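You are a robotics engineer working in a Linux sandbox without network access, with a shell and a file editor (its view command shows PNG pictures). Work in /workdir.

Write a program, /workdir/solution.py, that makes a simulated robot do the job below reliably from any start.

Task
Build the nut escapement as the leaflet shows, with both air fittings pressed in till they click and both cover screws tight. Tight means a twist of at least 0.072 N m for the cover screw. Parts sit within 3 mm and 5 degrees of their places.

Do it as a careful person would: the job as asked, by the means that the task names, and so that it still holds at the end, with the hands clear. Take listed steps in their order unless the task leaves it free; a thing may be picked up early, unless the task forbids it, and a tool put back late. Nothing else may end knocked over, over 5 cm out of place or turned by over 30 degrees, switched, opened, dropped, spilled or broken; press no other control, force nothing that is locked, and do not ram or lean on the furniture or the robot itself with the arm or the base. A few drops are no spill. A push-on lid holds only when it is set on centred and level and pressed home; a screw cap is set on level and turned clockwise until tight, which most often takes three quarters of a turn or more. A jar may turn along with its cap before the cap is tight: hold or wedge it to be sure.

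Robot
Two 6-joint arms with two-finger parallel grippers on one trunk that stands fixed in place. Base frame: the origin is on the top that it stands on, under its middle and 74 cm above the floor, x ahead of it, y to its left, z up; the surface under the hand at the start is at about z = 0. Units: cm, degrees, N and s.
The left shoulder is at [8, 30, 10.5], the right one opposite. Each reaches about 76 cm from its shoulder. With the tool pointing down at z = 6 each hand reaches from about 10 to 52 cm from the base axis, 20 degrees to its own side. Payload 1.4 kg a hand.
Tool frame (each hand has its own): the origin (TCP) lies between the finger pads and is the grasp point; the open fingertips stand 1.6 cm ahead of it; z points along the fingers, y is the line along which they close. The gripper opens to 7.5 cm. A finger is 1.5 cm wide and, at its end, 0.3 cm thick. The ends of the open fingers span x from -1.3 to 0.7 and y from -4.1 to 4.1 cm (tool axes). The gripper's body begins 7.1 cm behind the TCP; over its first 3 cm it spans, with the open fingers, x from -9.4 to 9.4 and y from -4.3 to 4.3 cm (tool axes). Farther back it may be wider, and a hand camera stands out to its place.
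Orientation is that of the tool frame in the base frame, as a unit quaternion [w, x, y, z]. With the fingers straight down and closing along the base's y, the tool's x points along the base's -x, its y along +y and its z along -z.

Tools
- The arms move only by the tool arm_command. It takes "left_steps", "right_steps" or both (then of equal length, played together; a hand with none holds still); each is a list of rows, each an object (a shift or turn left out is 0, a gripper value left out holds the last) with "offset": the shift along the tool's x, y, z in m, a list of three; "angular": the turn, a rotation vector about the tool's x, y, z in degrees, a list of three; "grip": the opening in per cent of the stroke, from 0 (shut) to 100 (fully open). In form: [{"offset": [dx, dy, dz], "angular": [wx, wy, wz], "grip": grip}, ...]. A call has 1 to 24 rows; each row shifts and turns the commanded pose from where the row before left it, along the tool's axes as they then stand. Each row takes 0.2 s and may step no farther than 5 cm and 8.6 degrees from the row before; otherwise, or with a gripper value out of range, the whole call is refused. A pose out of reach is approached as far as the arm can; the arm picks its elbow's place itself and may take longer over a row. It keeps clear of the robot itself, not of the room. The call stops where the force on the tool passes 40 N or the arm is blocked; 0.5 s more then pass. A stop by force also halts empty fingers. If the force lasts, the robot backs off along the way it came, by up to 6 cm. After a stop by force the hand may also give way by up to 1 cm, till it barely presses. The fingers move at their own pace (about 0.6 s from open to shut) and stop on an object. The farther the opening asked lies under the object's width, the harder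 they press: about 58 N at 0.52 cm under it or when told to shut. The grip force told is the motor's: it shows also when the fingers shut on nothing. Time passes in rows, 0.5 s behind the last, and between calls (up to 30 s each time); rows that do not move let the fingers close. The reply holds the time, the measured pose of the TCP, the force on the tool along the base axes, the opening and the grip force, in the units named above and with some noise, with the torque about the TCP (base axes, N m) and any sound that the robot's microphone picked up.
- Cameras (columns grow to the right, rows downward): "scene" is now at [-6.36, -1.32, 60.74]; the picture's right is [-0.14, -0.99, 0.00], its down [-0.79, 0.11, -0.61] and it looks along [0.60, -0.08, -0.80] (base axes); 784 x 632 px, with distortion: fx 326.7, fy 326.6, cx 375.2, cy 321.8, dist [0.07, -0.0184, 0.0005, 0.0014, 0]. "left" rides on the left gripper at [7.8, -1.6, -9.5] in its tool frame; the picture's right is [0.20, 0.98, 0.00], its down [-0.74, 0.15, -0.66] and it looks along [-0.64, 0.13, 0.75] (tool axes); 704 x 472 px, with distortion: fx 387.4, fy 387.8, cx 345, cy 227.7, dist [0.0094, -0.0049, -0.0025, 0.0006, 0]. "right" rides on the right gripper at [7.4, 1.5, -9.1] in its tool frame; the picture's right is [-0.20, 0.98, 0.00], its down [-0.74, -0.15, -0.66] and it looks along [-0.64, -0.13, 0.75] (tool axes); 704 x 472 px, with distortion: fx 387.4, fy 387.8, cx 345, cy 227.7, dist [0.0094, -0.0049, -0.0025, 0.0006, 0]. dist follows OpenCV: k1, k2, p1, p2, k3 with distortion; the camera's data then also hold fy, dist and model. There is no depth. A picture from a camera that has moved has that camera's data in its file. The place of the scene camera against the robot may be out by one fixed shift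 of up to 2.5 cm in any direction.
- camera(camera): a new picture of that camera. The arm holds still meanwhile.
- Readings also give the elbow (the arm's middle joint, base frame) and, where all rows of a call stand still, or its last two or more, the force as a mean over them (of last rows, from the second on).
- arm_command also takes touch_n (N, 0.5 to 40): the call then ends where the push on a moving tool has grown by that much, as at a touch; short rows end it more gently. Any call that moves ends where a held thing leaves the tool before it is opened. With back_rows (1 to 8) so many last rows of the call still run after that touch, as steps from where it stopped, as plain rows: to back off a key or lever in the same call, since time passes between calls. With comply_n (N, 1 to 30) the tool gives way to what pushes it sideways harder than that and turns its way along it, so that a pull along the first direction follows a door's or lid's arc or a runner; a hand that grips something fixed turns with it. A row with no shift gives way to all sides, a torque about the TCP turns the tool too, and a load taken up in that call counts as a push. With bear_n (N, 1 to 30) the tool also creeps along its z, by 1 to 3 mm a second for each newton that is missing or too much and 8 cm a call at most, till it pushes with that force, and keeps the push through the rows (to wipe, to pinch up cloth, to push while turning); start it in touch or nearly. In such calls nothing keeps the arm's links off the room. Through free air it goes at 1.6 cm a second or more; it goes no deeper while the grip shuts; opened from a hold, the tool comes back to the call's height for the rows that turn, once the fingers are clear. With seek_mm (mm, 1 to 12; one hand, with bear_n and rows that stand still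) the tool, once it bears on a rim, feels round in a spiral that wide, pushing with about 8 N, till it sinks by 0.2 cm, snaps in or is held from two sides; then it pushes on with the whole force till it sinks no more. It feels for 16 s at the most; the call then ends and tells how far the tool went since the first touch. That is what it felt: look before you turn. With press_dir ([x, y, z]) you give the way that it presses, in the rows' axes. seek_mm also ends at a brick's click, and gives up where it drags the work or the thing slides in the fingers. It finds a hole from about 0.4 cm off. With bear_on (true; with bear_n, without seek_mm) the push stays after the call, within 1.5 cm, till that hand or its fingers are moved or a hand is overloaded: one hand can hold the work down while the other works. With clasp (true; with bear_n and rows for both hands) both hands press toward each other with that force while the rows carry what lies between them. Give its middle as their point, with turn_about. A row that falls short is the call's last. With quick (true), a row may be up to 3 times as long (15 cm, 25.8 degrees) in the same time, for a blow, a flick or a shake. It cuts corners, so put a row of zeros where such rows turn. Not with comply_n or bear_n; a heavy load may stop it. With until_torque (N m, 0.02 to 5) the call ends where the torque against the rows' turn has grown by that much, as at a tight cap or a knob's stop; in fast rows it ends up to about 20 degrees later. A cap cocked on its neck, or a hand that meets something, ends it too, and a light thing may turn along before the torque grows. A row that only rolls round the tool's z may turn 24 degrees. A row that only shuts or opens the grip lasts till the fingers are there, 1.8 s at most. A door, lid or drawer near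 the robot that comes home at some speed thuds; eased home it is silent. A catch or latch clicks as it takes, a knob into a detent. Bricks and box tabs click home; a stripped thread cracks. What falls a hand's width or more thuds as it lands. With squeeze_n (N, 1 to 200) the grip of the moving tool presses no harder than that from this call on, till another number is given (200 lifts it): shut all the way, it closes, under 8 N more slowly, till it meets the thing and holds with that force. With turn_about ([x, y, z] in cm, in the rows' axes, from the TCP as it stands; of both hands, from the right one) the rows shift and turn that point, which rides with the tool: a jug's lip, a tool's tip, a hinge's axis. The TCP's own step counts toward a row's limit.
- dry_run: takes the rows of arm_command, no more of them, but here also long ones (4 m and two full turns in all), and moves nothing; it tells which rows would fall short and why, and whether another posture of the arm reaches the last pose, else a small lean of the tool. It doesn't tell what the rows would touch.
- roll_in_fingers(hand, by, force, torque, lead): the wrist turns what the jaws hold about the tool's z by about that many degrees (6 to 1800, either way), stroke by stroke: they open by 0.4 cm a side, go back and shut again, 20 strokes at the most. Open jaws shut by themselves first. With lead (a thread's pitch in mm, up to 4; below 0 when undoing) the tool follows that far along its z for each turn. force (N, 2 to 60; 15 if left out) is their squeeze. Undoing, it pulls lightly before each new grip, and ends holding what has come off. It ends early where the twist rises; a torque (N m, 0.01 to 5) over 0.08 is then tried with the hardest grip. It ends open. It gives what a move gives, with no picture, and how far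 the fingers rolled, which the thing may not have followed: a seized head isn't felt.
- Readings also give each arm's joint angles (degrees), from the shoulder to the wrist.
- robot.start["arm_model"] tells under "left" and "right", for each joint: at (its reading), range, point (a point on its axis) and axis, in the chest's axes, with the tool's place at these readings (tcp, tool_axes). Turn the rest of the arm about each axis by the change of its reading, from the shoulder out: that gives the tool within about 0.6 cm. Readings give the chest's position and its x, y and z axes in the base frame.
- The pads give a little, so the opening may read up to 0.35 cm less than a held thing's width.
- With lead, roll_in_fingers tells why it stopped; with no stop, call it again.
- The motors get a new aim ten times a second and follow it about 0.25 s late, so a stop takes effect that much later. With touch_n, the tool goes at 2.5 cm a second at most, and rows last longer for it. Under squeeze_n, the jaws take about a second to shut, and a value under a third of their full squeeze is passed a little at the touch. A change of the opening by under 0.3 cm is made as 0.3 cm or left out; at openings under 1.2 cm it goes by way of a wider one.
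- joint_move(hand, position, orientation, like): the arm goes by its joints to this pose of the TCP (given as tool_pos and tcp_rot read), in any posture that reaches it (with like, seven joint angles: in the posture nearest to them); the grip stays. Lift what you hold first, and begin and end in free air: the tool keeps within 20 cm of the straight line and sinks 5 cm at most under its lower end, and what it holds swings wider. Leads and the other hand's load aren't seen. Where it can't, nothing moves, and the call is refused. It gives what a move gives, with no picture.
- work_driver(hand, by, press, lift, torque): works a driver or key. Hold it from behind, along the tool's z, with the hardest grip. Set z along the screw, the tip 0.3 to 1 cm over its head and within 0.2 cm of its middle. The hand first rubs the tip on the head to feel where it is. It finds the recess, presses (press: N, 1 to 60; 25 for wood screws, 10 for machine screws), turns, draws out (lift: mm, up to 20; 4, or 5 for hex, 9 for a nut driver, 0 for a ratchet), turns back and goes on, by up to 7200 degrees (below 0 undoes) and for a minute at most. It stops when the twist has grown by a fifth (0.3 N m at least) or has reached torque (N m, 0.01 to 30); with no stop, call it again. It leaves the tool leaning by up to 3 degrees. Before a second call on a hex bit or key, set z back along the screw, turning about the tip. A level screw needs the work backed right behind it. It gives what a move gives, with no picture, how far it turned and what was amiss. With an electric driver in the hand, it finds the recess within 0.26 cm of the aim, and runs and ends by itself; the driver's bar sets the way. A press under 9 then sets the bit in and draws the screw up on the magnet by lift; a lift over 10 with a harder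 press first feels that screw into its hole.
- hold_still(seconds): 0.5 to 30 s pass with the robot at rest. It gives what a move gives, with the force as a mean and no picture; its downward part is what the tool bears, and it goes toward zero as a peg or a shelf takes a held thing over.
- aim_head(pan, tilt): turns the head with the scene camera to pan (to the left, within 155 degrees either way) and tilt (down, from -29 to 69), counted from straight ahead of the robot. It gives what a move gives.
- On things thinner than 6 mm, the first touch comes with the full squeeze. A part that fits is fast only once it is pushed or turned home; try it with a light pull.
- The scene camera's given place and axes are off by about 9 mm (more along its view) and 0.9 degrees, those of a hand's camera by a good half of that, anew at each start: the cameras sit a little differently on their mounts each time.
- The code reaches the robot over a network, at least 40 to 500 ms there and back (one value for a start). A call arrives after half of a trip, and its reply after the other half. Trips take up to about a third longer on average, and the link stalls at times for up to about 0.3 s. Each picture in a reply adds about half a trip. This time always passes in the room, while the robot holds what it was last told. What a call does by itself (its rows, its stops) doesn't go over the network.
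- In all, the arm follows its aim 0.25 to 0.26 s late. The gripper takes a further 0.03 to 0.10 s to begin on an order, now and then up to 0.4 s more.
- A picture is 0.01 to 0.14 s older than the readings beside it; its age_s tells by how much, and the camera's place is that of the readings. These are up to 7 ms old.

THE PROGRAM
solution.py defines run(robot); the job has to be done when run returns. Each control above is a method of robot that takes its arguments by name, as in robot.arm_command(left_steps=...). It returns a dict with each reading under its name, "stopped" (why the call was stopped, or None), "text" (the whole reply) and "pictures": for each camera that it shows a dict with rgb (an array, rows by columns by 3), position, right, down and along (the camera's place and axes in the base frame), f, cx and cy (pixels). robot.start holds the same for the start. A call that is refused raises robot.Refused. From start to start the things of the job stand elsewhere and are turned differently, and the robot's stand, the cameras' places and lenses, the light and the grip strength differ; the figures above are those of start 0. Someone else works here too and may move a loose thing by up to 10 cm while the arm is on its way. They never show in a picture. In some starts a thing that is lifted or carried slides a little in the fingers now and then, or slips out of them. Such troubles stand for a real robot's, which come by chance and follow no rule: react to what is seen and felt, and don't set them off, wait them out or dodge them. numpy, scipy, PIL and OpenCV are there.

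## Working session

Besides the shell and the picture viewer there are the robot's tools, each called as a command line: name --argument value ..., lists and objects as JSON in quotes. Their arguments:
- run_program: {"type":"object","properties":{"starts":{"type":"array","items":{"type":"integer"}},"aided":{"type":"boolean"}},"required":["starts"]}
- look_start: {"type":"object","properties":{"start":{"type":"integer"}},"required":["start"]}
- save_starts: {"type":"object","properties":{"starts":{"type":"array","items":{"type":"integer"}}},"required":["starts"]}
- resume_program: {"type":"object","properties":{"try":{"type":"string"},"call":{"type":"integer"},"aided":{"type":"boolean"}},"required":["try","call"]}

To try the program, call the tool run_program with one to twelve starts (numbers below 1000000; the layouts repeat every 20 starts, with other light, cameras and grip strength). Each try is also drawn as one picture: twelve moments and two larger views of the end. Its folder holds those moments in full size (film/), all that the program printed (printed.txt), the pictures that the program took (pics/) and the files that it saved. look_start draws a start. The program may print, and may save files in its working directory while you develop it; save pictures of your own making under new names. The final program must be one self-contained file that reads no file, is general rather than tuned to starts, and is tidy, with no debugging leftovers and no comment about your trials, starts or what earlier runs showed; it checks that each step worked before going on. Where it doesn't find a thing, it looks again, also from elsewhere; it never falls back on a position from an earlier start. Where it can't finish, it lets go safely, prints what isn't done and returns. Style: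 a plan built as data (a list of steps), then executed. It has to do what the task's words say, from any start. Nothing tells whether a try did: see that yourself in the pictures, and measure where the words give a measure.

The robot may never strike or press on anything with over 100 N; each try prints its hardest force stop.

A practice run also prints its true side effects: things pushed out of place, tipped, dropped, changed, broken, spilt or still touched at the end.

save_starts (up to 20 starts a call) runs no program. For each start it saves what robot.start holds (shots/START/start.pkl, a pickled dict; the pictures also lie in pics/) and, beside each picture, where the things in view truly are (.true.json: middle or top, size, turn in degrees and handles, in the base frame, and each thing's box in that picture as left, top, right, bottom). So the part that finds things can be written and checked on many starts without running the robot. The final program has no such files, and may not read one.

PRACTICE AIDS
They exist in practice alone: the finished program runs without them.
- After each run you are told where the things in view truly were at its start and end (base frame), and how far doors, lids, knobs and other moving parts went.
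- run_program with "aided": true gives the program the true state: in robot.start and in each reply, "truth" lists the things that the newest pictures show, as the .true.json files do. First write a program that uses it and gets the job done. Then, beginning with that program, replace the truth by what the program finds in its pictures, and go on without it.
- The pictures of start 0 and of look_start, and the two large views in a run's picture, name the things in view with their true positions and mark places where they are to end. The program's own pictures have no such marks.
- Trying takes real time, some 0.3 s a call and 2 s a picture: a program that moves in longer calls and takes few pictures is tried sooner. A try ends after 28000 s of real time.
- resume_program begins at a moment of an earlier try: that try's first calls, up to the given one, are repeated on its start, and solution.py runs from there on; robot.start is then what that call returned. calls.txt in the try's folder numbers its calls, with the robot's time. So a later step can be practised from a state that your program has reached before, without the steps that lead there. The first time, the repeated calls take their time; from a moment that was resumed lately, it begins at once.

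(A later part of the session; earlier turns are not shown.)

run_program --starts '[48,54,58,56,60,62,64,67,70,73,75,79]' --aided true

```text
start 48: the program ran to its end; ended at 1838 s after 1176 calls; force stops 0; side effects: none; picture: runs/029_start48/film.png
truly, at the start (base frame, cm): brass wear plate middle [20.7, 23.1, 1.6], turned -104.0 degrees; track rail middle [27.0, 21.5, 1.7], turned -104.0 degrees; track rail middle [31.5, 20.4, 1.7], turned -104.0 degrees; amber cover middle [53.8, 37.3, 0.9], turned 88.0 degrees; white shuttle middle [28.3, -38.9, 1.4], turned -85.0 degrees; red guide middle [14.0, 0.9, 0.9], turned 147.0 degrees; air cylinder middle [13.0, -13.3, 1.4], turned 137.0 degrees; orange sensor middle [54.9, -25.3, 2.6], turned -100.0 degrees; air fitting middle [20.0, -6.8, 0.6], turned 45.0 degrees; air fitting middle [31.1, -26.4, 0.6], turned -165.0 degrees; cover screw middle [45.7, -12.9, 2.4], turned -84.0 degrees; cover screw middle [46.1, -17.3, 2.4], turned -84.0 degrees; fitting stand middle [38.0, -21.5, 1.2], turned -90.0 degrees; cover rest middle [48.1, 29.2, 0.6], turned -126.0 degrees; screw holder middle [45.9, -15.1, 1.3], turned -84.0 degrees; plate rest middle [25.1, 22.0, 0.6], turned -104.0 degrees
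truly, at the end (base frame, cm): brass wear plate middle [29.5, 5.0, 2.2], turned -90.0 degrees; track rail middle [27.9, 5.0, 3.1], turned -90.0 degrees; track rail middle [31.1, 5.0, 3.1], turned -90.0 degrees; amber cover middle [29.5, 5.0, 4.5], turned -90.0 degrees; white shuttle middle [30.8, -2.3, 3.2], turned -90.0 degrees; red guide middle [30.3, -4.6, 2.7], turned 90.0 degrees; air cylinder middle [36.1, -2.2, 3.2], turned -91.0 degrees; orange sensor middle [29.5, 2.4, 6.2], turned -57.0 degrees; air fitting middle [38.8, -2.3, 5.2], turned 29.0 degrees; air fitting middle [36.2, -2.2, 5.2], turned 36.0 degrees; cover screw middle [31.1, 5.0, 2.8], turned -135.0 degrees; cover screw middle [27.8, 5.0, 2.8], turned -112.0 degrees; plate rest middle [25.1, 22.0, 0.6], turned -104.0 degrees; fitting stand middle [38.0, -21.5, 1.2], turned -90.0 degrees; cover rest middle [48.1, 29.2, 0.6], turned -126.0 degrees; screw holder middle [46.0, -15.1, 1.3], turned -84.0 degrees
Setback: the plate doesn't go in.
Setback: the plate slipped out of the fingers.
Setback: the first rail slipped out of the fingers.
Setback: the cover slipped out of the fingers.
The escapement is built.
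fitted 12 pics 137 cpu 124

start 54: the program ran to its end; ended at 2582 s after 1793 calls; force stops 0; side effects: none; picture: runs/029_start54/film.png
truly, at the start (base frame, cm): brass wear plate middle [18.0, 41.7, 1.6], turned -69.0 degrees; track rail middle [24.1, 44.0, 1.7], turned -69.0 degrees; track rail middle [28.4, 45.7, 1.7], turned -69.0 degrees; amber cover middle [45.7, 53.5, 1.8], turned -118.0 degrees; white shuttle middle [14.5, 7.7, 1.4], turned 39.0 degrees; red guide middle [52.4, -14.0, 0.9], turned -43.0 degrees; air cylinder middle [12.4, -5.9, 1.4], turned 54.0 degrees; orange sensor middle [28.9, 5.0, 2.6], turned -9.0 degrees; air fitting middle [20.6, 20.7, 0.6], turned 168.0 degrees; air fitting middle [32.8, 0.8, 0.6], turned -89.0 degrees; cover screw middle [45.7, 1.8, 2.4], turned -94.0 degrees; cover screw middle [45.4, -2.6, 2.4], turned -94.0 degrees; plate rest middle [22.2, 43.3, 0.6], turned -69.0 degrees; fitting stand middle [38.0, -1.5, 1.2], turned -90.0 degrees; cover rest middle [43.4, 48.0, 0.6], turned -99.0 degrees; screw holder middle [45.5, -0.4, 1.3], turned -94.0 degrees
truly, at the end (base frame, cm): brass wear plate middle [29.5, 25.0, 2.2], turned 90.0 degrees; track rail middle [31.1, 25.0, 3.1], turned -90.0 degrees; track rail middle [27.9, 25.0, 3.1], turned 90.0 degrees; amber cover middle [29.5, 25.0, 4.5], turned -90.0 degrees; white shuttle middle [30.8, 17.7, 3.2], turned -89.0 degrees; red guide middle [30.3, 15.4, 2.7], turned -90.0 degrees; air cylinder middle [36.1, 17.8, 3.2], turned -90.0 degrees; orange sensor middle [28.9, 5.0, 2.6], turned -9.0 degrees; air fitting middle [36.2, 17.8, 5.2], turned 100.0 degrees; air fitting middle [38.8, 17.8, 5.2], turned 70.0 degrees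; cover screw middle [31.2, 28.4, 4.6], turned -129.0 degrees; cover screw middle [27.9, 25.0, 2.8], turned 77.0 degrees; plate rest middle [22.2, 43.3, 0.6], turned -69.0 degrees; cover rest middle [43.4, 48.0, 0.6], turned -99.0 degrees; escapement base middle [32.7, 22.2, 2.2], turned -90.0 degrees; bench screwdriver middle [46.3, 21.6, 1.5], turned -78.0 degrees
Setback: the second screw doesn't sit in its place.
Setback: the second screw isn't tight.
Setback: the second screw isn't tight.
Setback: the second screw isn't tight.
Setback: the second screw isn't tight.
Setback: the second screw isn't tight.
Not done: second screw, sensor.
fitted 11 pics 240 cpu 113

start 58: the program ran to its end; ended at 696 s after 234 calls; force stops 0; side effects: none; picture: runs/029_start58/film.png
truly, at the start (base frame, cm): brass wear plate middle [14.8, 45.1, 1.6], turned -83.0 degrees; track rail middle [21.3, 45.9, 1.7], turned -83.0 degrees; track rail middle [25.8, 46.5, 1.7], turned -83.0 degrees; amber cover middle [33.4, 48.6, 2.1], turned 73.0 degrees; white shuttle middle [30.4, 1.3, 1.4], turned 139.0 degrees; red guide middle [47.2, -11.4, 0.9], turned -86.0 degrees; air cylinder middle [18.3, 5.3, 1.4], turned 167.0 degrees; orange sensor middle [21.4, 18.1, 2.6], turned -104.0 degrees; air fitting middle [39.2, -14.1, 0.6], turned 164.0 degrees; air fitting middle [23.7, -10.7, 0.6], turned -68.0 degrees; cover screw middle [44.8, 2.9, 2.4], turned -72.0 degrees; cover screw middle [46.2, -1.3, 2.4], turned -72.0 degrees; bench screwdriver middle [46.3, 23.6, 1.5], turned -86.0 degrees; escapement base middle [32.8, 22.2, 2.2], turned -90.0 degrees; leaflet middle [64.0, 21.4, 13.3], turned -98.0 degrees; cover rest middle [34.6, 51.9, 0.6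], turned -107.0 degrees
truly, at the end (base frame, cm): brass wear plate middle [29.5, 25.0, 2.2], turned 90.0 degrees; track rail middle [27.8, 25.0, 3.1], turned 90.0 degrees; amber cover middle [33.4, 48.6, 2.1], turned 73.0 degrees; white shuttle middle [30.4, 1.3, 1.4], turned 139.0 degrees; red guide middle [47.2, -11.4, 0.9], turned -86.0 degrees; air cylinder middle [18.3, 5.3, 1.4], turned 167.0 degrees; orange sensor middle [21.4, 18.1, 2.6], turned -104.0 degrees; air fitting middle [39.2, -14.1, 0.6], turned 164.0 degrees; air fitting middle [23.7, -10.7, 0.6], turned -68.0 degrees; cover screw middle [44.8, 2.9, 2.4], turned -72.0 degrees; cover screw middle [46.2, -1.3, 2.4], turned -72.0 degrees; cover rest middle [34.6, 51.9, 0.6], turned -107.0 degrees; escapement base middle [32.7, 22.3, 2.2], turned -90.0 degrees; bench screwdriver middle [46.3, 23.6, 1.5], turned -86.0 degrees
Setback: the second rail can't be grasped where it lies.
Setback: the second rail can't be grasped where it lies.
Setback: the second rail can't be grasped where it lies.
Setback: the second rail can't be grasped where it lies.
Setback: the second rail can't be grasped where it lies.
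Setback: the second rail can't be grasped where it lies.
Not done: second rail, guide, shuttle, cylinder, first fitting, second fitting, cover, first screw, second screw, sensor.
fitted 2 pics 84 cpu 256

start 56: the program ran to its end; ended at 1556 s after 933 calls; force stops 0; side effects: none; picture: runs/029_start56/film.png
truly, at the start (base frame, cm): brass wear plate middle [14.6, 23.5, 1.6], turned -89.0 degrees; track rail middle [21.0, 23.6, 1.7], turned -89.0 degrees; track rail middle [25.6, 23.7, 1.7], turned -89.0 degrees; amber cover middle [37.4, 33.0, 1.5], turned -57.0 degrees; white shuttle middle [35.4, -42.9, 1.4], turned -98.0 degrees; red guide middle [21.3, -19.8, 0.9], turned -135.0 degrees; air cylinder middle [22.7, -37.5, 1.4], turned 98.0 degrees; orange sensor middle [27.3, -18.3, 2.6], turned 169.0 degrees; air fitting middle [13.0, 2.3, 0.6], turned 162.0 degrees; air fitting middle [38.1, -13.8, 0.6], turned 36.0 degrees; cover screw middle [40.4, -23.5, 2.4], turned -84.0 degrees; cover screw middle [40.8, -27.9, 2.4], turned -84.0 degrees; screw holder middle [40.6, -25.7, 1.3], turned -84.0 degrees; cover rest middle [36.8, 23.4, 0.6], turned -62.0 degrees; fitting stand middle [33.0, -26.5, 1.2], turned -90.0 degrees; plate rest middle [19.0, 23.6, 0.6], turned -89.0 degrees
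truly, at the end (base frame, cm): brass wear plate middle [24.5, 0.4, 2.2], turned 89.0 degrees; track rail middle [26.2, 0.3, 3.1], turned -91.0 degrees; track rail middle [22.9, 0.4, 3.1], turned -91.0 degrees; amber cover middle [24.5, 0.5, 4.5], turned -91.0 degrees; white shuttle middle [25.7, -6.9, 3.2], turned -90.0 degrees; red guide middle [25.1, -9.2, 2.7], turned -91.0 degrees; air cylinder middle [31.0, -6.9, 3.2], turned -91.0 degrees; orange sensor middle [24.4, -2.2, 6.2], turned 130.0 degrees; air fitting middle [31.1, -6.9, 5.2], turned 83.0 degrees; air fitting middle [33.7, -7.0, 5.2], turned -53.0 degrees; cover screw middle [26.2, 0.4, 2.8], turned -122.0 degrees; cover screw middle [22.9, 0.5, 2.8], turned -123.0 degrees; fitting stand middle [33.0, -26.5, 1.2], turned -90.0 degrees; plate rest middle [19.1, 23.6, 0.6], turned -89.0 degrees; screw holder middle [40.6, -25.7, 1.3], turned -84.0 degrees; cover rest middle [36.7, 23.4, 0.6], turned -62.0 degrees
Setback: the plate slipped out of the fingers.
Setback: the fingers missed the plate.
Setback: the fingers missed the plate.
Setback: the plate can't be seated as it is held.
Setback: the plate slipped out of the fingers.
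The escapement is built.
fitted 12 pics 115 cpu 108

start 60: the program ran to its end; ended at 2796 s after 1253 calls; force stops 0; side effects: none; picture: runs/029_start60/film.png
truly, at the start (base frame, cm): brass wear plate middle [17.9, 16.2, 1.6], turned -98.0 degrees; track rail middle [24.3, 15.3, 1.7], turned -98.0 degrees; track rail middle [28.9, 14.7, 1.7], turned -98.0 degrees; amber cover middle [42.0, 30.3, 0.9], turned -54.0 degrees; white shuttle middle [19.1, 2.0, 1.4], turned 161.0 degrees; red guide middle [23.4, -27.8, 0.9], turned 132.0 degrees; orange sensor middle [44.5, -17.3, 2.6], turned -162.0 degrees; air fitting middle [21.3, -20.1, 0.6], turned 36.0 degrees; air fitting middle [53.6, -32.5, 0.6], turned -136.0 degrees; cover screw middle [45.5, -25.2, 2.4], turned -88.0 degrees; cover screw middle [45.6, -29.6, 2.4], turned -88.0 degrees; fitting stand middle [38.0, -31.5, 1.2], turned -90.0 degrees; screw holder middle [45.6, -27.4, 1.3], turned -88.0 degrees; cover rest middle [38.3, 21.3, 0.6], turned -100.0 degrees; plate rest middle [22.4, 15.6, 0.6], turned -98.0 degrees; escapement base middle [32.8, -7.8, 2.2], turned -90.0 degrees
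truly, at the end (base frame, cm): brass wear plate middle [29.5, -5.0, 2.2], turned -90.0 degrees; track rail middle [27.8, -5.0, 3.1], turned -90.0 degrees; track rail middle [31.1, -5.0, 3.1], turned -90.0 degrees; amber cover middle [34.4, -3.7, 2.7], turned -90.0 degrees; white shuttle middle [30.8, -12.3, 3.2], turned -89.0 degrees; red guide middle [30.3, -14.6, 2.7], turned 90.0 degrees; air cylinder middle [36.1, -12.3, 3.2], turned -90.0 degrees; orange sensor middle [29.4, -7.4, 5.2], turned -148.0 degrees; air fitting middle [36.2, -12.3, 5.2], turned 94.0 degrees; air fitting middle [38.8, -12.3, 5.2], turned -70.0 degrees; cover screw middle [31.2, -5.0, 2.8], turned -15.0 degrees; cover screw middle [27.9, -5.0, 2.8], turned -18.0 degrees; fitting stand middle [38.0, -31.5, 1.2], turned -90.0 degrees; screw holder middle [45.4, -27.5, 1.3], turned -87.0 degrees; plate rest middle [22.4, 15.6, 0.6], turned -98.0 degrees; cover rest middle [38.3, 21.3, 0.6], turned -100.0 degrees
Setback: the cover slipped out of the fingers.
Setback: the second screw doesn't sit in its place.
Setback: the sensor doesn't sit in its place.
Setback: the sensor can't be grasped where it lies.
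Setback: the sensor is nowhere to be seen.
Setback: the sensor is nowhere to be seen.
Setback: the sensor is nowhere to be seen.
Setback: the sensor is nowhere to be seen.
Not done: sensor.
fitted 11 pics 248 cpu 457

start 62: the program ran to its end; ended at 1962 s after 973 calls; force stops 0; side effects: none; picture: runs/029_start62/film.png
truly, at the start (base frame, cm): brass wear plate middle [25.2, 20.4, 1.6], turned -89.0 degrees; track rail middle [31.7, 20.6, 1.7], turned -89.0 degrees; track rail middle [36.3, 20.6, 1.7], turned -89.0 degrees; amber cover middle [44.0, 14.9, 1.8], turned -92.0 degrees; white shuttle middle [33.2, -40.2, 1.4], turned -141.0 degrees; red guide middle [12.4, -21.4, 0.9], turned -47.0 degrees; air cylinder middle [15.7, 1.8, 1.4], turned 81.0 degrees; orange sensor middle [26.7, -21.3, 2.6], turned 105.0 degrees; air fitting middle [17.4, -28.6, 0.6], turned -117.0 degrees; air fitting middle [19.0, -18.8, 0.6], turned -5.0 degrees; cover screw middle [47.4, -23.0, 2.4], turned -101.0 degrees; cover screw middle [46.6, -27.3, 2.4], turned -101.0 degrees; fitting stand middle [38.0, -26.5, 1.2], turned -90.0 degrees; screw holder middle [47.0, -25.2, 1.3], turned -101.0 degrees; cover rest middle [46.4, 20.1, 0.6], turned -97.0 degrees; plate rest middle [29.7, 20.5, 0.6], turned -89.0 degrees
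truly, at the end (base frame, cm): brass wear plate middle [29.5, 0.0, 2.2], turned -90.0 degrees; track rail middle [31.2, 0.0, 3.1], turned -90.0 degrees; track rail middle [27.9, 0.0, 3.1], turned -90.0 degrees; amber cover middle [29.5, 0.0, 4.5], turned -90.0 degrees; white shuttle middle [30.8, -7.3, 3.2], turned -90.0 degrees; red guide middle [30.3, -9.6, 2.7], turned -90.0 degrees; air cylinder middle [36.1, -7.3, 3.2], turned -90.0 degrees; orange sensor middle [29.5, -2.7, 6.2], turned 58.0 degrees; air fitting middle [36.2, -7.3, 5.2], turned 3.0 degrees; air fitting middle [38.8, -7.3, 5.2], turned -53.0 degrees; cover screw middle [31.2, 0.0, 2.8], turned -159.0 degrees; cover screw middle [27.9, 0.0, 2.8], turned -104.0 degrees; plate rest middle [29.7, 20.5, 0.6], turned -89.0 degrees; fitting stand middle [38.0, -26.5, 1.2], turned -90.0 degrees; screw holder middle [47.1, -25.2, 1.3], turned -102.0 degrees; cover rest middle [46.4, 20.1, 0.6], turned -97.0 degrees
Setback: the guide slipped out of the fingers.
The escapement is built.
fitted 12 pics 120 cpu 107

start 64: the program ran to its end; ended at 1861 s after 1028 calls; force stops 0; side effects: none; picture: runs/029_start64/film.png
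truly, at the start (base frame, cm): brass wear plate middle [21.6, 37.4, 1.6], turned -121.0 degrees; track rail middle [27.1, 34.0, 1.7], turned -121.0 degrees; track rail middle [31.1, 31.6, 1.7], turned -121.0 degrees; amber cover middle [51.3, 41.4, 0.9], turned -172.0 degrees; white shuttle middle [17.9, -11.9, 1.4], turned -147.0 degrees; red guide middle [17.9, 2.2, 0.9], turned -156.0 degrees; air cylinder middle [35.5, -27.6, 1.4], turned 104.0 degrees; orange sensor middle [29.2, -4.7, 2.6], turned 155.0 degrees; air fitting middle [34.1, -5.3, 0.6], turned -75.0 degrees; air fitting middle [28.4, -27.5, 0.6], turned -142.0 degrees; cover screw middle [45.9, -8.5, 2.4], turned -77.0 degrees; cover screw middle [46.9, -12.8, 2.4], turned -77.0 degrees; cover rest middle [44.5, 34.6, 0.6], turned -96.0 degrees; bench screwdriver middle [47.2, 17.8, 1.5], turned -86.0 degrees; plate rest middle [25.4, 35.0, 0.6], turned -121.0 degrees; fitting stand middle [37.6, -12.7, 1.2], turned -86.0 degrees
truly, at the end (base frame, cm): brass wear plate middle [29.5, 15.0, 2.2], turned 90.0 degrees; track rail middle [27.8, 15.0, 3.1], turned 90.0 degrees; amber cover middle [29.5, 15.0, 4.5], turned -90.0 degrees; white shuttle middle [30.8, 7.7, 3.2], turned -89.0 degrees; red guide middle [30.3, 5.4, 2.7], turned -90.0 degrees; air cylinder middle [36.1, 7.8, 3.2], turned -90.0 degrees; orange sensor middle [29.4, 12.4, 6.2], turned 147.0 degrees; air fitting middle [38.8, 7.8, 5.2], turned 55.0 degrees; air fitting middle [36.2, 7.8, 5.2], turned 56.0 degrees; cover screw middle [31.1, 15.0, 2.8], turned -148.0 degrees; cover screw middle [27.8, 15.0, 2.8], turned -138.0 degrees; plate rest middle [25.4, 35.0, 0.6], turned -121.0 degrees; cover rest middle [44.5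, 34.6, 0.6], turned -96.0 degrees; escapement base middle [32.7, 12.2, 2.2], turned -90.0 degrees; bench screwdriver middle [47.2, 17.8, 1.5], turned -86.0 degrees; fitting stand middle [37.6, -12.7, 1.2], turned -86.0 degrees
Setback: the second fitting can't be grasped where it lies.
The escapement is built.
fitted 12 pics 139 cpu 176

start 67: the program ran to its end; ended at 1828 s after 1027 calls; force stops 0; side effects: none; picture: runs/029_start67/film.png
truly, at the start (base frame, cm): brass wear plate middle [20.5, 20.9, 1.6], turned -62.0 degrees; track rail middle [26.3, 24.0, 1.7], turned -62.0 degrees; track rail middle [30.3, 26.2, 1.7], turned -62.0 degrees; amber cover middle [46.6, 25.8, 1.8], turned -86.0 degrees; white shuttle middle [30.9, -26.8, 1.4], turned 5.0 degrees; red guide middle [19.1, -19.8, 0.9], turned 115.0 degrees; air cylinder middle [30.8, -41.8, 1.4], turned -34.0 degrees; orange sensor middle [26.3, -17.7, 2.6], turned -139.0 degrees; air fitting middle [51.3, -31.4, 0.6], turned 15.0 degrees; air fitting middle [23.8, -25.4, 0.6], turned -168.0 degrees; cover screw middle [48.0, -25.8, 2.4], turned -87.0 degrees; fitting stand middle [38.0, -26.5, 1.2], turned -90.0 degrees; cover rest middle [42.8, 21.5, 0.6], turned -90.0 degrees; screw holder middle [47.9, -23.6, 1.3], turned -87.0 degrees; plate rest middle [24.5, 23.1, 0.6], turned -62.0 degrees; bench screwdriver middle [48.9, -5.5, 1.5], turned -111.0 degrees
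truly, at the end (base frame, cm): brass wear plate middle [29.5, 0.0, 2.2], turned -90.0 degrees; track rail middle [31.1, 0.0, 3.1], turned -90.0 degrees; track rail middle [27.9, -0.1, 3.1], turned -90.0 degrees; amber cover middle [29.5, 0.0, 4.5], turned -90.0 degrees; white shuttle middle [30.8, -7.3, 3.2], turned -90.0 degrees; red guide middle [30.3, -9.6, 2.7], turned 90.0 degrees; air cylinder middle [36.1, -7.3, 3.2], turned -89.0 degrees; orange sensor middle [29.4, -2.6, 6.2], turned 175.0 degrees; air fitting middle [38.8, -7.2, 5.2], turned -56.0 degrees; air fitting middle [36.2, -7.3, 5.2], turned 76.0 degrees; cover screw middle [31.2, 0.0, 2.8], turned -101.0 degrees; cover screw middle [27.9, 0.0, 2.8], turned -85.0 degrees; plate rest middle [24.5, 23.1, 0.6], turned -62.0 degrees; fitting stand middle [38.0, -26.5, 1.2], turned -90.0 degrees; cover rest middle [42.8, 21.5, 0.6], turned -90.0 degrees; screw holder middle [47.9, -23.6, 1.3], turned -87.0 degrees
Setback: the shuttle doesn't sit in its place.
Setback: the second fitting doesn't sit in its place.
Setback: the second fitting doesn't sit in its place.
The escapement is built.
fitted 12 pics 126 cpu 135

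start 70: the program ran to its end; ended at 2522 s after 1184 calls; force stops 0; side effects: none; picture: runs/029_start70/film.png
truly, at the start (base frame, cm): brass wear plate middle [16.4, 23.6, 1.6], turned -67.0 degrees; track rail middle [22.4, 26.1, 1.7], turned -67.0 degrees; track rail middle [26.6, 27.9, 1.7], turned -67.0 degrees; amber cover middle [47.1, 31.4, 2.1], turned -75.0 degrees; white shuttle middle [19.2, -15.1, 1.4], turned 60.0 degrees; red guide middle [18.0, 3.1, 0.9], turned 74.0 degrees; air cylinder middle [21.2, -25.9, 1.4], turned -86.0 degrees; orange sensor middle [36.1, -32.5, 2.6], turned 88.0 degrees; air fitting middle [17.7, 9.3, 0.6], turned 133.0 degrees; air fitting middle [31.3, -27.0, 0.6], turned 120.0 degrees; cover screw middle [46.0, -22.7, 2.4], turned -108.0 degrees; cover screw middle [44.6, -26.9, 2.4], turned -108.0 degrees; screw holder middle [45.3, -24.8, 1.3], turned -108.0 degrees; fitting stand middle [38.0, -21.5, 1.2], turned -90.0 degrees; cover rest middle [48.1, 30.1, 0.6], turned -60.0 degrees; plate rest middle [20.5, 25.3, 0.6], turned -67.0 degrees
truly, at the end (base frame, cm): brass wear plate middle [29.5, 5.0, 2.2], turned -90.0 degrees; track rail middle [31.1, 5.0, 3.1], turned -90.0 degrees; track rail middle [27.8, 5.0, 3.1], turned -90.0 degrees; amber cover middle [29.5, 5.0, 4.5], turned -90.0 degrees; white shuttle middle [30.8, -2.3, 3.2], turned -89.0 degrees; red guide middle [30.3, -4.6, 2.7], turned -90.0 degrees; air cylinder middle [36.1, -2.3, 3.2], turned -90.0 degrees; orange sensor middle [29.5, 2.3, 6.2], turned 119.0 degrees; air fitting middle [36.2, -2.3, 5.2], turned -52.0 degrees; air fitting middle [38.8, -2.3, 5.2], turned -83.0 degrees; cover screw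 middle [31.2, 5.0, 2.8], turned -161.0 degrees; cover screw middle [27.9, 5.0, 2.8], turned -121.0 degrees; plate rest middle [20.5, 25.3, 0.6], turned -67.0 degrees; fitting stand middle [38.0, -21.5, 1.2], turned -90.0 degrees; cover rest middle [48.3, 30.3, 0.6], turned -63.0 degrees; screw holder middle [45.2, -24.8, 1.3], turned -108.0 degrees
Setback: the sensor can't be grasped where it lies.
Setback: the sensor can't be grasped where it lies.
The escapement is built.
fitted 12 pics 162 cpu 160

start 73: the program ran to its end; ended at 1977 s after 1073 calls; force stops 0; side effects: none; picture: runs/029_start73/film.png
truly, at the start (base frame, cm): brass wear plate middle [17.5, 47.0, 1.6], turned -95.0 degrees; track rail middle [28.5, 46.2, 1.7], turned -95.0 degrees; amber cover middle [48.4, 49.9, 1.7], turned -47.0 degrees; white shuttle middle [10.4, -0.2, 1.4], turned -166.0 degrees; red guide middle [18.7, -2.7, 0.9], turned 121.0 degrees; air cylinder middle [28.8, 2.9, 1.4], turned -137.0 degrees; orange sensor middle [26.6, -7.4, 2.6], turned -8.0 degrees; air fitting middle [21.1, -11.3, 0.6], turned 158.0 degrees; air fitting middle [35.5, 10.1, 0.6], turned -101.0 degrees; cover screw middle [47.9, 1.4, 2.4], turned -115.0 degrees; cover screw middle [46.0, -2.6, 2.4], turned -115.0 degrees; bench screwdriver middle [45.2, 19.7, 1.5], turned -89.0 degrees; escapement base middle [32.8, 22.2, 2.2], turned -90.0 degrees; cover rest middle [44.1, 46.3, 0.6], turned -111.0 degrees; leaflet middle [63.5, 16.9, 13.3], turned -94.0 degrees; plate rest middle [22.0, 46.7, 0.6], turned -95.0 degrees
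truly, at the end (base frame, cm): brass wear plate middle [29.5, 25.0, 2.2], turned 90.0 degrees; track rail middle [27.8, 25.0, 3.1], turned 90.0 degrees; track rail middle [31.1, 25.0, 3.1], turned -90.0 degrees; amber cover middle [29.5, 25.0, 4.5], turned -90.0 degrees; white shuttle middle [30.8, 17.7, 3.2], turned -89.0 degrees; red guide middle [30.3, 15.4, 2.7], turned 90.0 degrees; air cylinder middle [36.1, 17.7, 3.2], turned -89.0 degrees; orange sensor middle [29.5, 22.4, 6.2], turned 72.0 degrees; air fitting middle [38.8, 17.8, 5.2], turned 60.0 degrees; air fitting middle [36.2, 17.7, 5.2], turned -133.0 degrees; cover screw middle [31.2, 25.0, 2.8], turned 163.0 degrees; cover screw middle [27.9, 25.0, 2.8], turned 158.0 degrees; plate rest middle [22.0, 46.7, 0.6], turned -95.0 degrees; cover rest middle [44.1, 46.3, 0.6], turned -111.0 degrees; escapement base middle [32.8, 22.2, 2.2], turned -90.0 degrees; bench screwdriver middle [45.2, 19.7, 1.5], turned -89.0 degrees
Setback: the sensor can't be grasped where it lies.
The escapement is built.
fitted 12 pics 158 cpu 208

start 75: the program ran to its end; ended at 1583 s after 852 calls; force stops 0; side effects: none; picture: runs/029_start75/film.png
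truly, at the start (base frame, cm): brass wear plate middle [21.4, 22.1, 1.6], turned -53.0 degrees; track rail middle [26.6, 26.0, 1.7], turned -53.0 degrees; track rail middle [30.3, 28.8, 1.7], turned -53.0 degrees; amber cover middle [42.0, 25.1, 2.1], turned 86.0 degrees; white shuttle middle [18.9, 5.2, 1.4], turned 178.0 degrees; red guide middle [34.6, -35.7, 0.9], turned 31.0 degrees; air cylinder middle [52.7, -8.7, 1.4], turned 180.0 degrees; orange sensor middle [57.4, -26.0, 2.6], turned 7.0 degrees; air fitting middle [27.8, -24.1, 0.6], turned 102.0 degrees; air fitting middle [29.6, -16.2, 0.6], turned -137.0 degrees; cover screw middle [50.0, -19.6, 2.4], turned -90.0 degrees; cover screw middle [50.1, -24.0, 2.4], turned -90.0 degrees; cover rest middle [40.4, 22.8, 0.6], turned -113.0 degrees; fitting stand middle [38.0, -21.5, 1.2], turned -90.0 degrees; screw holder middle [50.0, -21.8, 1.3], turned -90.0 degrees; plate rest middle [25.0, 24.8, 0.6], turned -53.0 degrees
truly, at the end (base frame, cm): brass wear plate middle [29.5, 5.0, 2.2], turned -90.0 degrees; track rail middle [31.1, 5.0, 3.1], turned -90.0 degrees; track rail middle [27.8, 5.0, 3.1], turned -90.0 degrees; amber cover middle [29.5, 4.9, 4.5], turned -90.0 degrees; white shuttle middle [30.8, -2.3, 3.2], turned -90.0 degrees; red guide middle [30.3, -4.5, 2.7], turned 90.0 degrees; air cylinder middle [36.1, -2.3, 3.2], turned -90.0 degrees; orange sensor middle [29.5, 2.3, 6.2], turned -83.0 degrees; air fitting middle [36.2, -2.3, 5.2], turned -59.0 degrees; air fitting middle [38.8, -2.3, 5.2], turned -83.0 degrees; cover screw middle [31.2, 5.0, 2.8], turned -147.0 degrees; cover screw middle [27.9, 5.0, 2.8], turned -134.0 degrees; plate rest middle [25.0, 24.8, 0.6],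 turned -53.0 degrees; cover rest middle [40.4, 22.7, 0.6], turned -113.0 degrees; fitting stand middle [38.0, -21.5, 1.2], turned -90.0 degrees; screw holder middle [50.1, -21.9, 1.3], turned -89.0 degrees
The escapement is built.
fitted 12 pics 102 cpu 90

start 79: the program ran to its end; ended at 1980 s after 992 calls; force stops 0; side effects: none; picture: runs/029_start79/film.png
truly, at the start (base frame, cm): brass wear plate middle [15.3, 22.1, 1.6], turned -82.0 degrees; track rail middle [21.7, 23.1, 1.7], turned -82.0 degrees; track rail middle [26.2, 23.7, 1.7], turned -82.0 degrees; amber cover middle [38.1, 26.8, 0.9], turned -103.0 degrees; white shuttle middle [17.1, -21.0, 1.4], turned -39.0 degrees; red guide middle [25.5, -20.2, 0.9], turned -115.0 degrees; air cylinder middle [37.6, -38.6, 1.4], turned 70.0 degrees; orange sensor middle [40.5, -31.9, 2.6], turned 18.0 degrees; air fitting middle [15.3, -29.8, 0.6], turned 162.0 degrees; air fitting middle [15.6, -6.4, 0.6], turned 106.0 degrees; cover screw middle [41.9, -19.5, 2.4], turned -94.0 degrees; cover screw middle [41.6, -23.9, 2.4], turned -94.0 degrees; fitting stand middle [33.0, -26.5, 1.2], turned -90.0 degrees; screw holder middle [41.8, -21.7, 1.3], turned -94.0 degrees; cover rest middle [43.2, 18.8, 0.6], turned -56.0 degrees; plate rest middle [19.7, 22.8, 0.6], turned -82.0 degrees
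truly, at the end (base frame, cm): brass wear plate middle [24.5, 0.0, 2.2], turned -90.0 degrees; track rail middle [22.8, 0.0, 3.1], turned -90.0 degrees; amber cover middle [24.5, 0.0, 4.5], turned -90.0 degrees; white shuttle middle [25.8, -7.3, 3.2], turned -89.0 degrees; red guide middle [25.3, -9.6, 2.7], turned -90.0 degrees; air cylinder middle [31.1, -7.2, 3.2], turned -90.0 degrees; orange sensor middle [24.4, -2.6, 6.2], turned 65.0 degrees; air fitting middle [33.8, -7.2, 5.2], turned -32.0 degrees; air fitting middle [31.2, -7.2, 5.2], turned -47.0 degrees; cover screw middle [26.2, 0.0, 2.8], turned -117.0 degrees; cover screw middle [22.9, 0.0, 2.8], turned -86.0 degrees; fitting stand middle [33.0, -26.5, 1.2], turned -90.0 degrees; plate rest middle [19.7, 22.8, 0.6], turned -82.0 degrees; screw holder middle [41.8, -21.7, 1.3], turned -93.0 degrees; cover rest middle [43.2, 18.8, 0.6], turned -56.0 degrees
The escapement is built.
fitted 12 pics 129 cpu 125
```

```bash
cd /workdir/dev; cp -r /workdir/dev /workdir/tmp/dev_bak4; cat e_world.py
```

```text
from c_vision import *
from d_arm import *


# ---------------------------------------------------------------------------
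# The things of the job
# ---------------------------------------------------------------------------

UPRIGHT, ON_REST = np.eye(4), shift(z=1.2)
ON_SIDE = [turn(axis, angle) for axis in (Y, X) for angle in (90, -90)]


def raised(poses, height):
    return shift(z=height) @ poses


def lying(shape, tipped):
    return shift(z=-apply(tipped, shape.corners)[:, 2].min()) @ tipped


def in_stance(shape, placed, stance):
    """The pose in that stance that is most like the given one."""
    middle = apply(placed, shape.middle)
    return flat(*middle[:2], yaw=yaw_of(placed @ inverse(stance))) @ shift(*-apply(stance, shape.middle)[:2]) @ stance


def within(point, reach):
    return lambda spot, margin: norm((spot - point)[:2]) < reach + margin


class Thing:
    """'period' is the turn about its own z that changes nothing. 'stances' are its usual ways to lie, 'tips' rare ones."""

    def __init__(self, name, shape, period, stances=(UPRIGHT,), tips=(), stands=True, weight=0.0):
        self.name, self.shape, self.period, self.weight = name, shape, period, weight
        self.stances, self.odd_stances = stances, [lying(shape, tip) for tip in tips]
        self.stable = [UPRIGHT] * stands + [stance for stance in (*stances, *self.odd_stances) if tilt_of(stance) > 80]
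        self.pose, self.stance, self.last_spot, self.on_base = None, None, None, None
        self.confirmed, self.lifted, self.misses = False, False, []

    @property
    def fitted(self):
        return self.on_base is not None

    @property
    def middle(self):
        return apply(self.pose, self.shape.middle)

    @property
    def spot(self):
        """Where it is or was last known to be, if anywhere."""
        return self.last_spot if self.pose is None else self.middle

    @property
    def top(self):
        return apply(self.pose, self.shape.corners)[:, 2].max()

    def guess(self):
        """The pose, set exactly into the stance that it has; a round thing that lies anyhow is rolled like its stance."""
        if self.stance is None and self.period <= 60 and tilt_of(self.pose) > 45:
            return max((self.pose @ turn(Z, angle) for angle in range(0, 360, self.period)), key=lambda rolled: rolled[2, 1])
        return self.pose if self.stance is None else in_stance(self.shape, self.pose, self.stance)

    def nearest_turn(self, placed, other):
        """Of the poses that are as good for it as 'placed', the one most like the other."""
        turns = [placed @ turn(Z, angle) for angle in range(0, 360, self.period if self.period > 60 else 1)]
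        return max(turns, key=lambda turned: np.trace(turned[:3, :3].T @ other[:3, :3]))

    def sink(self, base, depth):
        self.on_base = shift(z=-depth) @ self.on_base
        self.pose = base.pose @ self.on_base

    def forget(self):
        self.last_spot, self.pose, self.on_base, self.confirmed = self.spot, None, None, False


def make_things():
    """Large and boldly coloured things come first, so that they can't be taken for the small ones."""
    rail, fitting, screw = strip_shape(1.5, 0.97, [0], "grey"), fitting_shape(), screw_shape()
    on_flat, leaning = [lying(fitting, turn(X, 88))], [turn(Y, angle) for angle in (-11, 11, -22, 22)]
    things = [Thing("base", base_shape(), 360),
              Thing("leaflet", leaflet_shape(), 360),
              Thing("guide", guide_shape(), 180, tips=ON_SIDE[:1]),
              Thing("driver", driver_shape(), 360),
              Thing("plate", strip_shape(4.8, 0.77, span(1.65), "brass"), 180, (ON_REST, UPRIGHT), leaning[:1], weight=3.9),
              Thing("stand", stand_shape(), 360),
              Thing("holder", holder_shape(), 180),
              Thing("first rail", rail, 180, (ON_REST, UPRIGHT), ON_SIDE[2:3] + leaning[:1], weight=1.0),
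              Thing("second rail", rail, 180, (ON_REST, UPRIGHT), ON_SIDE[2:3] + leaning[:1], weight=1.0),
              Thing("cover", cover_shape(), 360, (UPRIGHT, ON_REST), leaning + [turn(X, 15), turn(X, -15)]),
              Thing("plate rest", rest_shape(15.0), 180),
              Thing("cover rest", rest_shape(6.0), 180),
              Thing("shuttle", shuttle_shape(), 360, tips=ON_SIDE[:2]),
              Thing("cylinder", cylinder_shape(), 360, tips=ON_SIDE[:2]),
              Thing("sensor", sensor_shape(), 60, tips=[turn(X, 92)]),
              Thing("first fitting", fitting, 60, on_flat, stands=False),
              Thing("second fitting", fitting, 60, on_flat, stands=False),
              Thing("first screw", screw, 10, [], [turn(X, 87)], stands=False),
              Thing("second screw", screw, 10, [], [turn(X, 87)], stands=False)]
    return {thing.name: thing for thing in things}


def arm_shape(arm, with_hand):
    """The mount and the links of an arm in the base frame, on the large side."""
    x, y, z = arm.shoulder
    joints = [frame[:3, 3] for frame in link_frames(arm.shoulder, arm.links())]
    shape = Shape().box((x - 4.5, x + 4.5), (y - 11, y + 11), (0, 0.5), "dark").rod((x, y, 0), (x, y, z + 5), 6.0, "dark")
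    for a, b, radius in zip(joints[1:3 + with_hand], joints[2:5], (5.0, 5.5, 4.5)):
        for start, end in itertools.pairwise(np.linspace(a - 3 * unit(b - a), b + 4 * unit(b - a), 4)):
            shape.rod(start, end, radius, "dark")
    return shape.add(hand_shape(round(arm.opening, 1)), arm.true_pose()) if with_hand else shape


# ---------------------------------------------------------------------------
# Keeping track of where the things are
# ---------------------------------------------------------------------------

GRIPPER_BODY_ROW = 385
NEAR = 11.0
LEVEL = spread_of(0.6, 0.6, 0.05, 0.35, 0.35, 6.0)
LOOSE = spread_of(0.6, 0.6, 0.6, 6.0, 6.0, 6.0)
ANYHOW = spread_of(0.8, 0.8, 0.8, 13.0, 13.0, 8.0)
FIXED = spread_of(0.03, 0.03, 0.03, 0.1, 0.1, 0.08)
LEVELS = (0.5, 1.2, 1.8, 2.6, 3.5, 4.4)
TABLE = np.stack(np.meshgrid(np.arange(-2.0, 66.0), np.arange(-75.0, 76.0), [0.0], indexing="ij"), axis=-1)[:, :, 0]


class Shot:
    """A picture from an arm's camera or, with no arm, from the scene camera."""

    def __init__(self, data, mat, errors, arms, arm=None):
        self.picture, self.errors, self.arm, self.stated = Picture(data, mat), errors, arm, stated_pose(data)
        self.screens = []
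        if arm:
            self.links, self.picture.blind[GRIPPER_BODY_ROW:] = arm.links(), 1
            self.screens.append((jaws_shape(round(arm.opening, 2)), inverse(arm.camera)))
            if arm.held:
                self.screens.append((arm.held.thing.shape, inverse(arm.camera) @ arm.held.pose))
        for other in arms:
            self.picture.blind |= self.picture.silhouette(arm_shape(other, other is not arm), inverse(self.camera()), 2)
        self.blind = np.max([self.picture.blind] + [self.picture.silhouette(*screen, 2) for screen in self.screens], axis=0)
        self.slopes = errors.slopes(self.camera)

    def camera(self, values=None):
        values = self.errors.values if values is None else values
        if self.arm:
            return self.arm.true_pose(self.links, values) @ self.arm.camera
        return self.stated @ from_twist(values[ERRORS["scene"]])


class Sighting:
    """The fit of a shape that should lie at the guess, give or take the freedom and the errors."""

    def __init__(self, shot, view, guess, freedom, tries=1, start=None, stance=None, is_base=False):
        self.shot, self.view, self.stance, back = shot, view, stance, inverse(shot.camera())
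        self.expected = back @ guess
        self.slopes = -carrier(self.expected) @ shot.slopes
        if is_base:
            self.slopes[:, ERRORS["base"]] = np.eye(6)[:, [0, 1, 5]]
        self.prior = self.slopes @ shot.errors.spread @ self.slopes.T + freedom
        if start is None:
            self.match = best_fit([view], self.expected, self.prior, tries)
        else:
            self.match = fit([view], back @ start, self.expected, self.prior, 0.5 * view.scale(back @ start))
        self.change = twist_of(inverse(self.expected) @ self.match.seen)
        self.inner, self.outer, self.palest = view.colouring(self.match.seen)
        self.near = view.scale(self.match.seen) > NEAR
        self.score = 0.55 * self.match.support + 0.33 * self.inner + 0.12 * self.outer
        self.merit = self.score * (0.75 + 0.25 * self.match.in_sight)
        coloured = self.inner > 0.4 and (not shot.arm or self.palest > (0.2 if self.near else 0.1))
        self.good = self.score > 0.68 and self.match.support > 0.6 and self.match.in_sight > 0.3 and coloured
        self.clear = self.good and self.score > 0.76 and self.match.support > (0.83 if view.shape.radius > 3 else 0.7)

    @property
    def pose(self):
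        return self.shot.camera() @ self.match.seen

    def teach(self):
        self.shot.errors.update(self.slopes, self.prior, self.change, self.match.spread)


def planar(freedom, placed):
    """A spread that is told along the table's axes, in the axes of a thing placed so."""
    return carried(freedom, pose(matrix=placed[:3, :3]))


class World:
    def __init__(self, robot):
        self.robot, self.errors, self.things = robot, Errors(), make_things()
        self.arms = [Arm(robot, side, self.errors) for side in ("left", "right")]
        self.base, self.leaflet, self.base_anchor = self.things["base"], self.things["leaflet"], None
        self.holder, self.screws = self.things["holder"], [self.things["first screw"], self.things["second screw"]]
        self.mats = {name: mat_tone(data["rgb"]) for name, data in robot.start["pictures"].items()}
        self.bare = np.zeros(TABLE.shape[:2], bool)

    def known(self, *without):
        return [thing for thing in self.things.values() if thing.pose is not None and thing not in without]

    def view(self, shot, thing, placed):
        back = inverse(shot.camera())
        eye, middle = shot.camera()[:3, 3], apply(placed, thing.shape.middle)
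        screens = [(other.shape, back @ other.pose) for other in self.known(thing)
                   if norm(np.cross(other.middle - eye, unit(middle - eye))) < other.shape.radius + thing.shape.radius]
        return View(shot.picture, thing.shape, shot.screens + screens)

    def taken(self, shot, *without):
        back = inverse(shot.camera())
        layers = [shot.picture.silhouette(thing.shape, back @ thing.pose, 1) for thing in self.known(*without)]
        return np.max(layers + [shot.blind], axis=0)

    def map_table(self, shot):
        """Notes where the picture shows the bare mat."""
        points = apply(inverse(shot.camera()), TABLE.reshape(-1, 3))
        pixels = shot.picture.project(points)
        shown = shot.picture.shows(pixels) & (shot.picture.at(shot.blind, pixels) == 0) & (points[:, 2] > 0.3 * np.linalg.norm(points, axis=1))
        bare = shot.picture.at(shot.picture.colours[COLOUR_INDEX["mat"]], pixels) > 0.3
        shown &= bare | (shot.picture.at(self.taken(shot), pixels) == 0)
        self.bare = np.where(shown, bare, self.bare.ravel()).reshape(self.bare.shape)

    @property
    def sides(self):
        """How far the mat reaches to the right and to the left, where it meets the wall."""
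        ys = TABLE[0, self.bare.sum(axis=0) > 10, 1]
        return ys.min(initial=-45.0), ys.max(initial=60.0)

    def on_table(self, spot, margin):
        right, left = self.sides
        return 3 - margin < spot[0] < 68 + margin and right + 3 - margin < spot[1] < left - 3 + margin

    def gaps(self, thing, placed):
        """How far each point of a thing placed so is from the table and the other things."""
        points = apply(placed, thing.shape.skin[0])
        others = [other for other in self.known(thing) if norm(other.middle - points[0]) < other.shape.radius + 2 * thing.shape.radius]
        return np.min([points[:, 2] + 0.3] + [other.shape.gap(apply(inverse(other.pose), points)) for other in others], axis=0)

    def clashes(self, thing, sighting):
        """Whether the sighting puts the thing partly inside another."""
        placed = sighting.pose if sighting.stance is None else in_stance(thing.shape, sighting.pose, sighting.stance)
        return (self.gaps(thing, placed) < -0.25).mean() > 0.1

    def believable(self, thing, sighting):
        bare_shank = thing not in self.screws or sighting.near and sighting.match.in_sight > 0.7 and sighting.match.support > 0.78
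        return sighting.good and bare_shank and not self.clashes(thing, sighting) and sighting.view.borrowed(sighting.match.seen) < 0.45

    def sight(self, shot, thing, guess, stance):
        """Fits a thing in the stance guessed or, where that is clearly better, lying anyhow."""
        view = self.view(shot, thing, guess)
        best = Sighting(shot, view, guess, LOOSE if stance is None else planar(LEVEL, guess), start=guess, stance=stance)
        if shot.arm and thing.shape.radius > 3 and best.score > 0.5:
            unfit = stance is None or self.clashes(thing, best)
            loose = Sighting(shot, view, best.pose, LOOSE, 4) if unfit or best.score < 0.88 else best
            best = loose if unfit or loose.merit > best.merit + 0.03 else best
        if best.stance is None:
            height = apply(best.pose, thing.shape.middle)[2]
            stance = min((*thing.stances, *thing.stable), key=lambda each: abs(apply(each, thing.shape.middle)[2] - height)
                         + norm(each[2, :3] - best.pose[2, :3]) * (thing.period > 60))
            guess = in_stance(thing.shape, best.pose, stance)
            level = Sighting(shot, view, guess, planar(LEVEL, guess), start=guess, stance=stance)
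            if level.merit > best.merit - 0.03 and surprise(level.change, level.prior) < 30 and not self.clashes(thing, level):
                return level
        return best

    def search(self, shot, thing, allowed, stances):
        """The best sighting of a thing in one of the stances on the allowed part of the table, if there is a good one."""
        search, options = Search(shot.picture, shot.camera(), self.taken(shot, thing), shot.blind), [(0.0, None)]
        for rank, stance in enumerate(stances):
            period = thing.period if tilt_of(stance) < 1 else 360
            for guess in search.candidates(thing.shape, stance, period, allowed, 4):
                sighting = self.sight(shot, thing, guess, None if 3 < tilt_of(stance) < 80 else stance)
                options.append((self.believable(thing, sighting) * (sighting.merit - 0.02 * (rank > 0)), sighting))
        return max(options, key=lambda option: option[0])[1]

    def search_on_top(self, shot, thing, allowed):
        """The best sighting of a thing that has fallen onto others and lies anyhow, if there is a clear one."""
        unlike = [other for other in self.known() if other.shape is not thing.shape]
        search, rough = Search(shot.picture, shot.camera(), self.taken(shot, thing, *unlike), shot.blind), []
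        self.locate_base(shot, False)
        for level, stance in itertools.product(LEVELS, thing.stable):
            props = [within(other.middle, other.shape.radius + thing.shape.radius / 2) for other in self.known(thing, self.leaflet)
                     if other.top > level - 0.3 and within(thing.spot, 12.0)(other.middle, other.shape.radius)]

            def propped(spot, margin):
                return allowed(spot, margin) and any(prop(spot, margin) for prop in props)

            for guess in search.candidates(thing.shape, raised(stance, level), thing.period if stance is UPRIGHT else 360, propped, 2):
                rough.append(Sighting(shot, self.view(shot, thing, guess), guess, LOOSE, start=guess))
        for _ in range(2):
            rough = sorted(rough, key=lambda each: -each.merit - 0.1 * self.believable(thing, each))[:3]
            rough += [Sighting(shot, each.view, each.pose, ANYHOW, 10) for each in rough if not each.clear]
        return max((each for each in rough if each.near and each.clear and self.believable(thing, each)
                    and self.gaps(thing, each.pose).min() < 1.0), key=lambda each: each.merit, default=None)

    def seek(self, shot, thing, allowed, wanted, best=None):
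        """Searches for a thing as it usually lies and, if it is wanted, in rarer and rarer ways till it shows clearly."""
        searches = [(0.02, self.search, thing.stances), (0.06, self.search, thing.odd_stances), (0.04, self.search_on_top)]
        if thing in self.screws and self.in_holder(shot, thing):
            return
        for lead, search, *stances in searches[:1 + wanted * (1 + bool(shot.arm and thing.lifted))]:
            other = None if best and best.clear else search(shot, thing, allowed, *stances)
            if other and not (best and best.merit + lead > other.merit):
                best = other
        if best:
            self.accept(thing, best)
        else:
            thing.misses += [thing.middle] if thing.pose is not None and not thing.confirmed else []
            thing.forget()

    def accept(self, thing, sighting):
        if sighting.shot.arm and sighting.stance is not None and sighting.score > 0.85 and thing.shape.radius > 3:
            sighting.teach()
        moved = thing.pose is None or norm((thing.pose - sighting.pose)[:3, 3]) > 0.7
        thing.pose, thing.stance, thing.confirmed = sighting.pose, sighting.stance, sighting.near
        if thing.stance is None and thing.period <= 60 and tilt_of(thing.pose) > 60:
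            self.bring_to_rest(thing, sighting.shot)
        if thing is self.holder and moved:
            for screw, hole in zip(self.screws, self.holes()):
                screw.pose = screw.pose if screw.lifted else hole

    def bring_to_rest(self, thing, shot):
        """A picture hardly tells how far off a small thing is; it lies where it first touches something."""
        ray = unit(thing.middle - shot.camera()[:3, 3])
        for placed in (shift(*ray * distance) @ thing.pose for distance in np.arange(-1.0, 1.2, 0.05)):
            if self.gaps(thing, placed).min() < 0.02 or apply(placed, thing.shape.corners)[:, 2].min() < 0:
                thing.pose = placed
                break

    def holes(self):
        return [self.holder.pose @ shift(x, 0, 0.45) for x in span(2.2)]

    def in_holder(self, shot, screw):
        """Whether the picture shows the screw standing in the holder."""
        if self.holder.pose is not None and self.in_sight(shot, self.holder):
            self.check(shot, self.holder, False)
        if self.holder.pose is not None and shot.arm:
            for hole in sorted(self.holes(), key=lambda each: 0 if screw.spot is None else norm(each[:3, 3] - screw.spot)):
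                stands, placed = self.shows(shot, screw, hole)
                if stands:
                    screw.pose, screw.stance, screw.confirmed = placed, None, False
                    return True
        return False

    def check(self, shot, thing, wanted=True):
        """Looks whether a thing is still about where it was, and forgets it if not."""
        if thing.fitted:
            return self.locate_base(shot) and self.locate_fitted(shot, thing)
        sighting = self.sight(shot, thing, thing.guess(), thing.stance) if thing.confirmed else None
        self.seek(shot, thing, within(thing.middle, 3.0), wanted, sighting if sighting and self.believable(thing, sighting) else None)

    def in_sight(self, shot, thing):
        seen = inverse(shot.camera()) @ thing.pose
        view = self.view(shot, thing, thing.pose)
        return view.scale(seen) > NEAR and view.edges(seen)[4] > 0.45

    def missing(self):
        held = [arm.held.thing for arm in self.arms if arm.held]
        return [thing for thing in self.things.values() if thing.pose is None and thing not in held]

    def find(self, shot, things, wanted=None):
        """Searches the whole picture, but from afar not the spots where a closer look has missed the thing."""
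        for thing in things:
            def allowed(spot, margin):
                missed = not shot.arm and any(within(each, 3.0)(spot, -margin) for each in thing.misses)
                return self.on_table(spot, margin) and not missed

            if thing is wanted or thing not in self.screws:
                self.seek(shot, thing, allowed, thing is wanted)

    def review(self, shot, wanted=None):
        """Brings what is known of the loose things up to date with a hand camera's picture."""
        for thing in self.known(self.base, self.leaflet):
            if thing is wanted or not (thing.fitted or thing in self.screws) and self.in_sight(shot, thing):
                self.check(shot, thing, thing is wanted)
        self.find(shot, self.missing(), wanted)
        self.map_table(shot)

    def blank_spots(self):
        """Points to look at: those with the most table about them that is neither bare nor known come first."""
        blank = ~self.bare
        for thing in self.known():
            blank &= np.linalg.norm(TABLE - thing.middle, axis=2) > thing.shape.radius + 1
        spots = [np.array([x, self.base.middle[1] + y, 0.0]) for x in (16, 32, 47) for y in (-36, -18, 0, 18, 36)]
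        return sorted(spots, key=lambda spot: -(blank & (np.abs(TABLE - spot).max(axis=2) < 9)).sum())

    # -- The base and what is on it -------------------------------------------

    def anchor_base(self, sighting):
        self.base_anchor = flat(*sighting.pose[:2, 3], yaw=yaw_of(sighting.pose))
        self.errors.values[ERRORS["base"]] = 0.0
        self.errors.loosen("base", (4.0, 4.0, 5.0))
        self.take_base(self.sight_base(sighting.shot, sighting.pose))

    def base_guess(self):
        x, y, yaw = self.errors.values[ERRORS["base"]]
        return self.base_anchor @ flat(x, y, yaw=yaw)

    def sight_base(self, shot, start=None):
        guess = self.base_guess()
        return Sighting(shot, self.view(shot, self.base, guess), guess, FIXED, 1, start, is_base=True)

    def take_base(self, sighting):
        sighting.teach()
        self.base.pose = sighting.pose if sighting.shot.arm else self.base_guess()
        for thing in self.known():
            thing.pose = self.base.pose @ thing.on_base if thing.fitted else thing.pose

    def locate_base(self, shot, aimed_at=True):
        sighting = self.sight_base(shot)
        if aimed_at and (sighting.match.support < 0.72 or norm(sighting.change[:3]) > 0.8):
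            search = Search(shot.picture, shot.camera(), shot.blind, shot.blind)
            starts = search.candidates(self.base.shape, UPRIGHT, 360, within(self.base.middle, 9.0), 4)
            sighting = max([sighting] + [self.sight_base(shot, start) for start in starts], key=lambda each: each.merit)
        found = sighting.match.support > 0.55 if aimed_at else sighting.match.support > 0.75 and sighting.match.in_sight > 0.4
        if found:
            self.take_base(sighting)
        return found

    def locate_fitted(self, shot, thing):
        """Measures where within its play a fitted thing lies."""
        view = self.view(shot, thing, thing.pose)
        match = best_fit([view], inverse(shot.camera()) @ thing.pose, spread_of(0.04, 0.04, 0.02, 0.1, 0.1, 0.5))
        if match.support > 0.6:
            self.fix(thing, shot.camera() @ match.seen)

    def fix(self, thing, placed):
        thing.pose, thing.on_base = placed, inverse(self.base.pose) @ placed

    def shows(self, shot, thing, seat):
        """Whether the picture shows the thing in that seat, and else where near it; None if it isn't there."""
        view, back = self.view(shot, thing, seat), inverse(shot.camera())
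        snug, loose = (best_fit([view], back @ seat, spread, tries) for spread, tries in
                       ((spread_of(0.05, 0.05, 0.03, 0.3, 0.3, 0.6 if thing.period > 60 else 20), 3),
                        (spread_of(0.2, 0.2, 0.6, 4.0, 4.0, 4.0 if thing.period > 60 else 20), 8)))
        if snug.support > max(loose.support - 0.1, 0.55) and norm(twist_of(inverse(back @ seat) @ snug.seen)[:3]) < 0.22:
            return True, shot.camera() @ snug.seen
        return False, shot.camera() @ loose.seen if loose.support > 0.7 and view.colouring(loose.seen)[0] > 0.5 else None

    def sits(self, shot, thing, seats):
        """Whether the picture shows the thing in one of the seats; if so it counts as fitted."""
        seat = seats[0] if thing.pose is None else max(seats, key=lambda each: np.trace(each[:3, :3].T @ thing.pose[:3, :3]))
        fits, placed = self.shows(shot, thing, seat)
        thing.forget()
        thing.pose, thing.stance, thing.confirmed = placed, None, placed is not None
        if fits:
            self.fix(thing, placed)
        return fits
```

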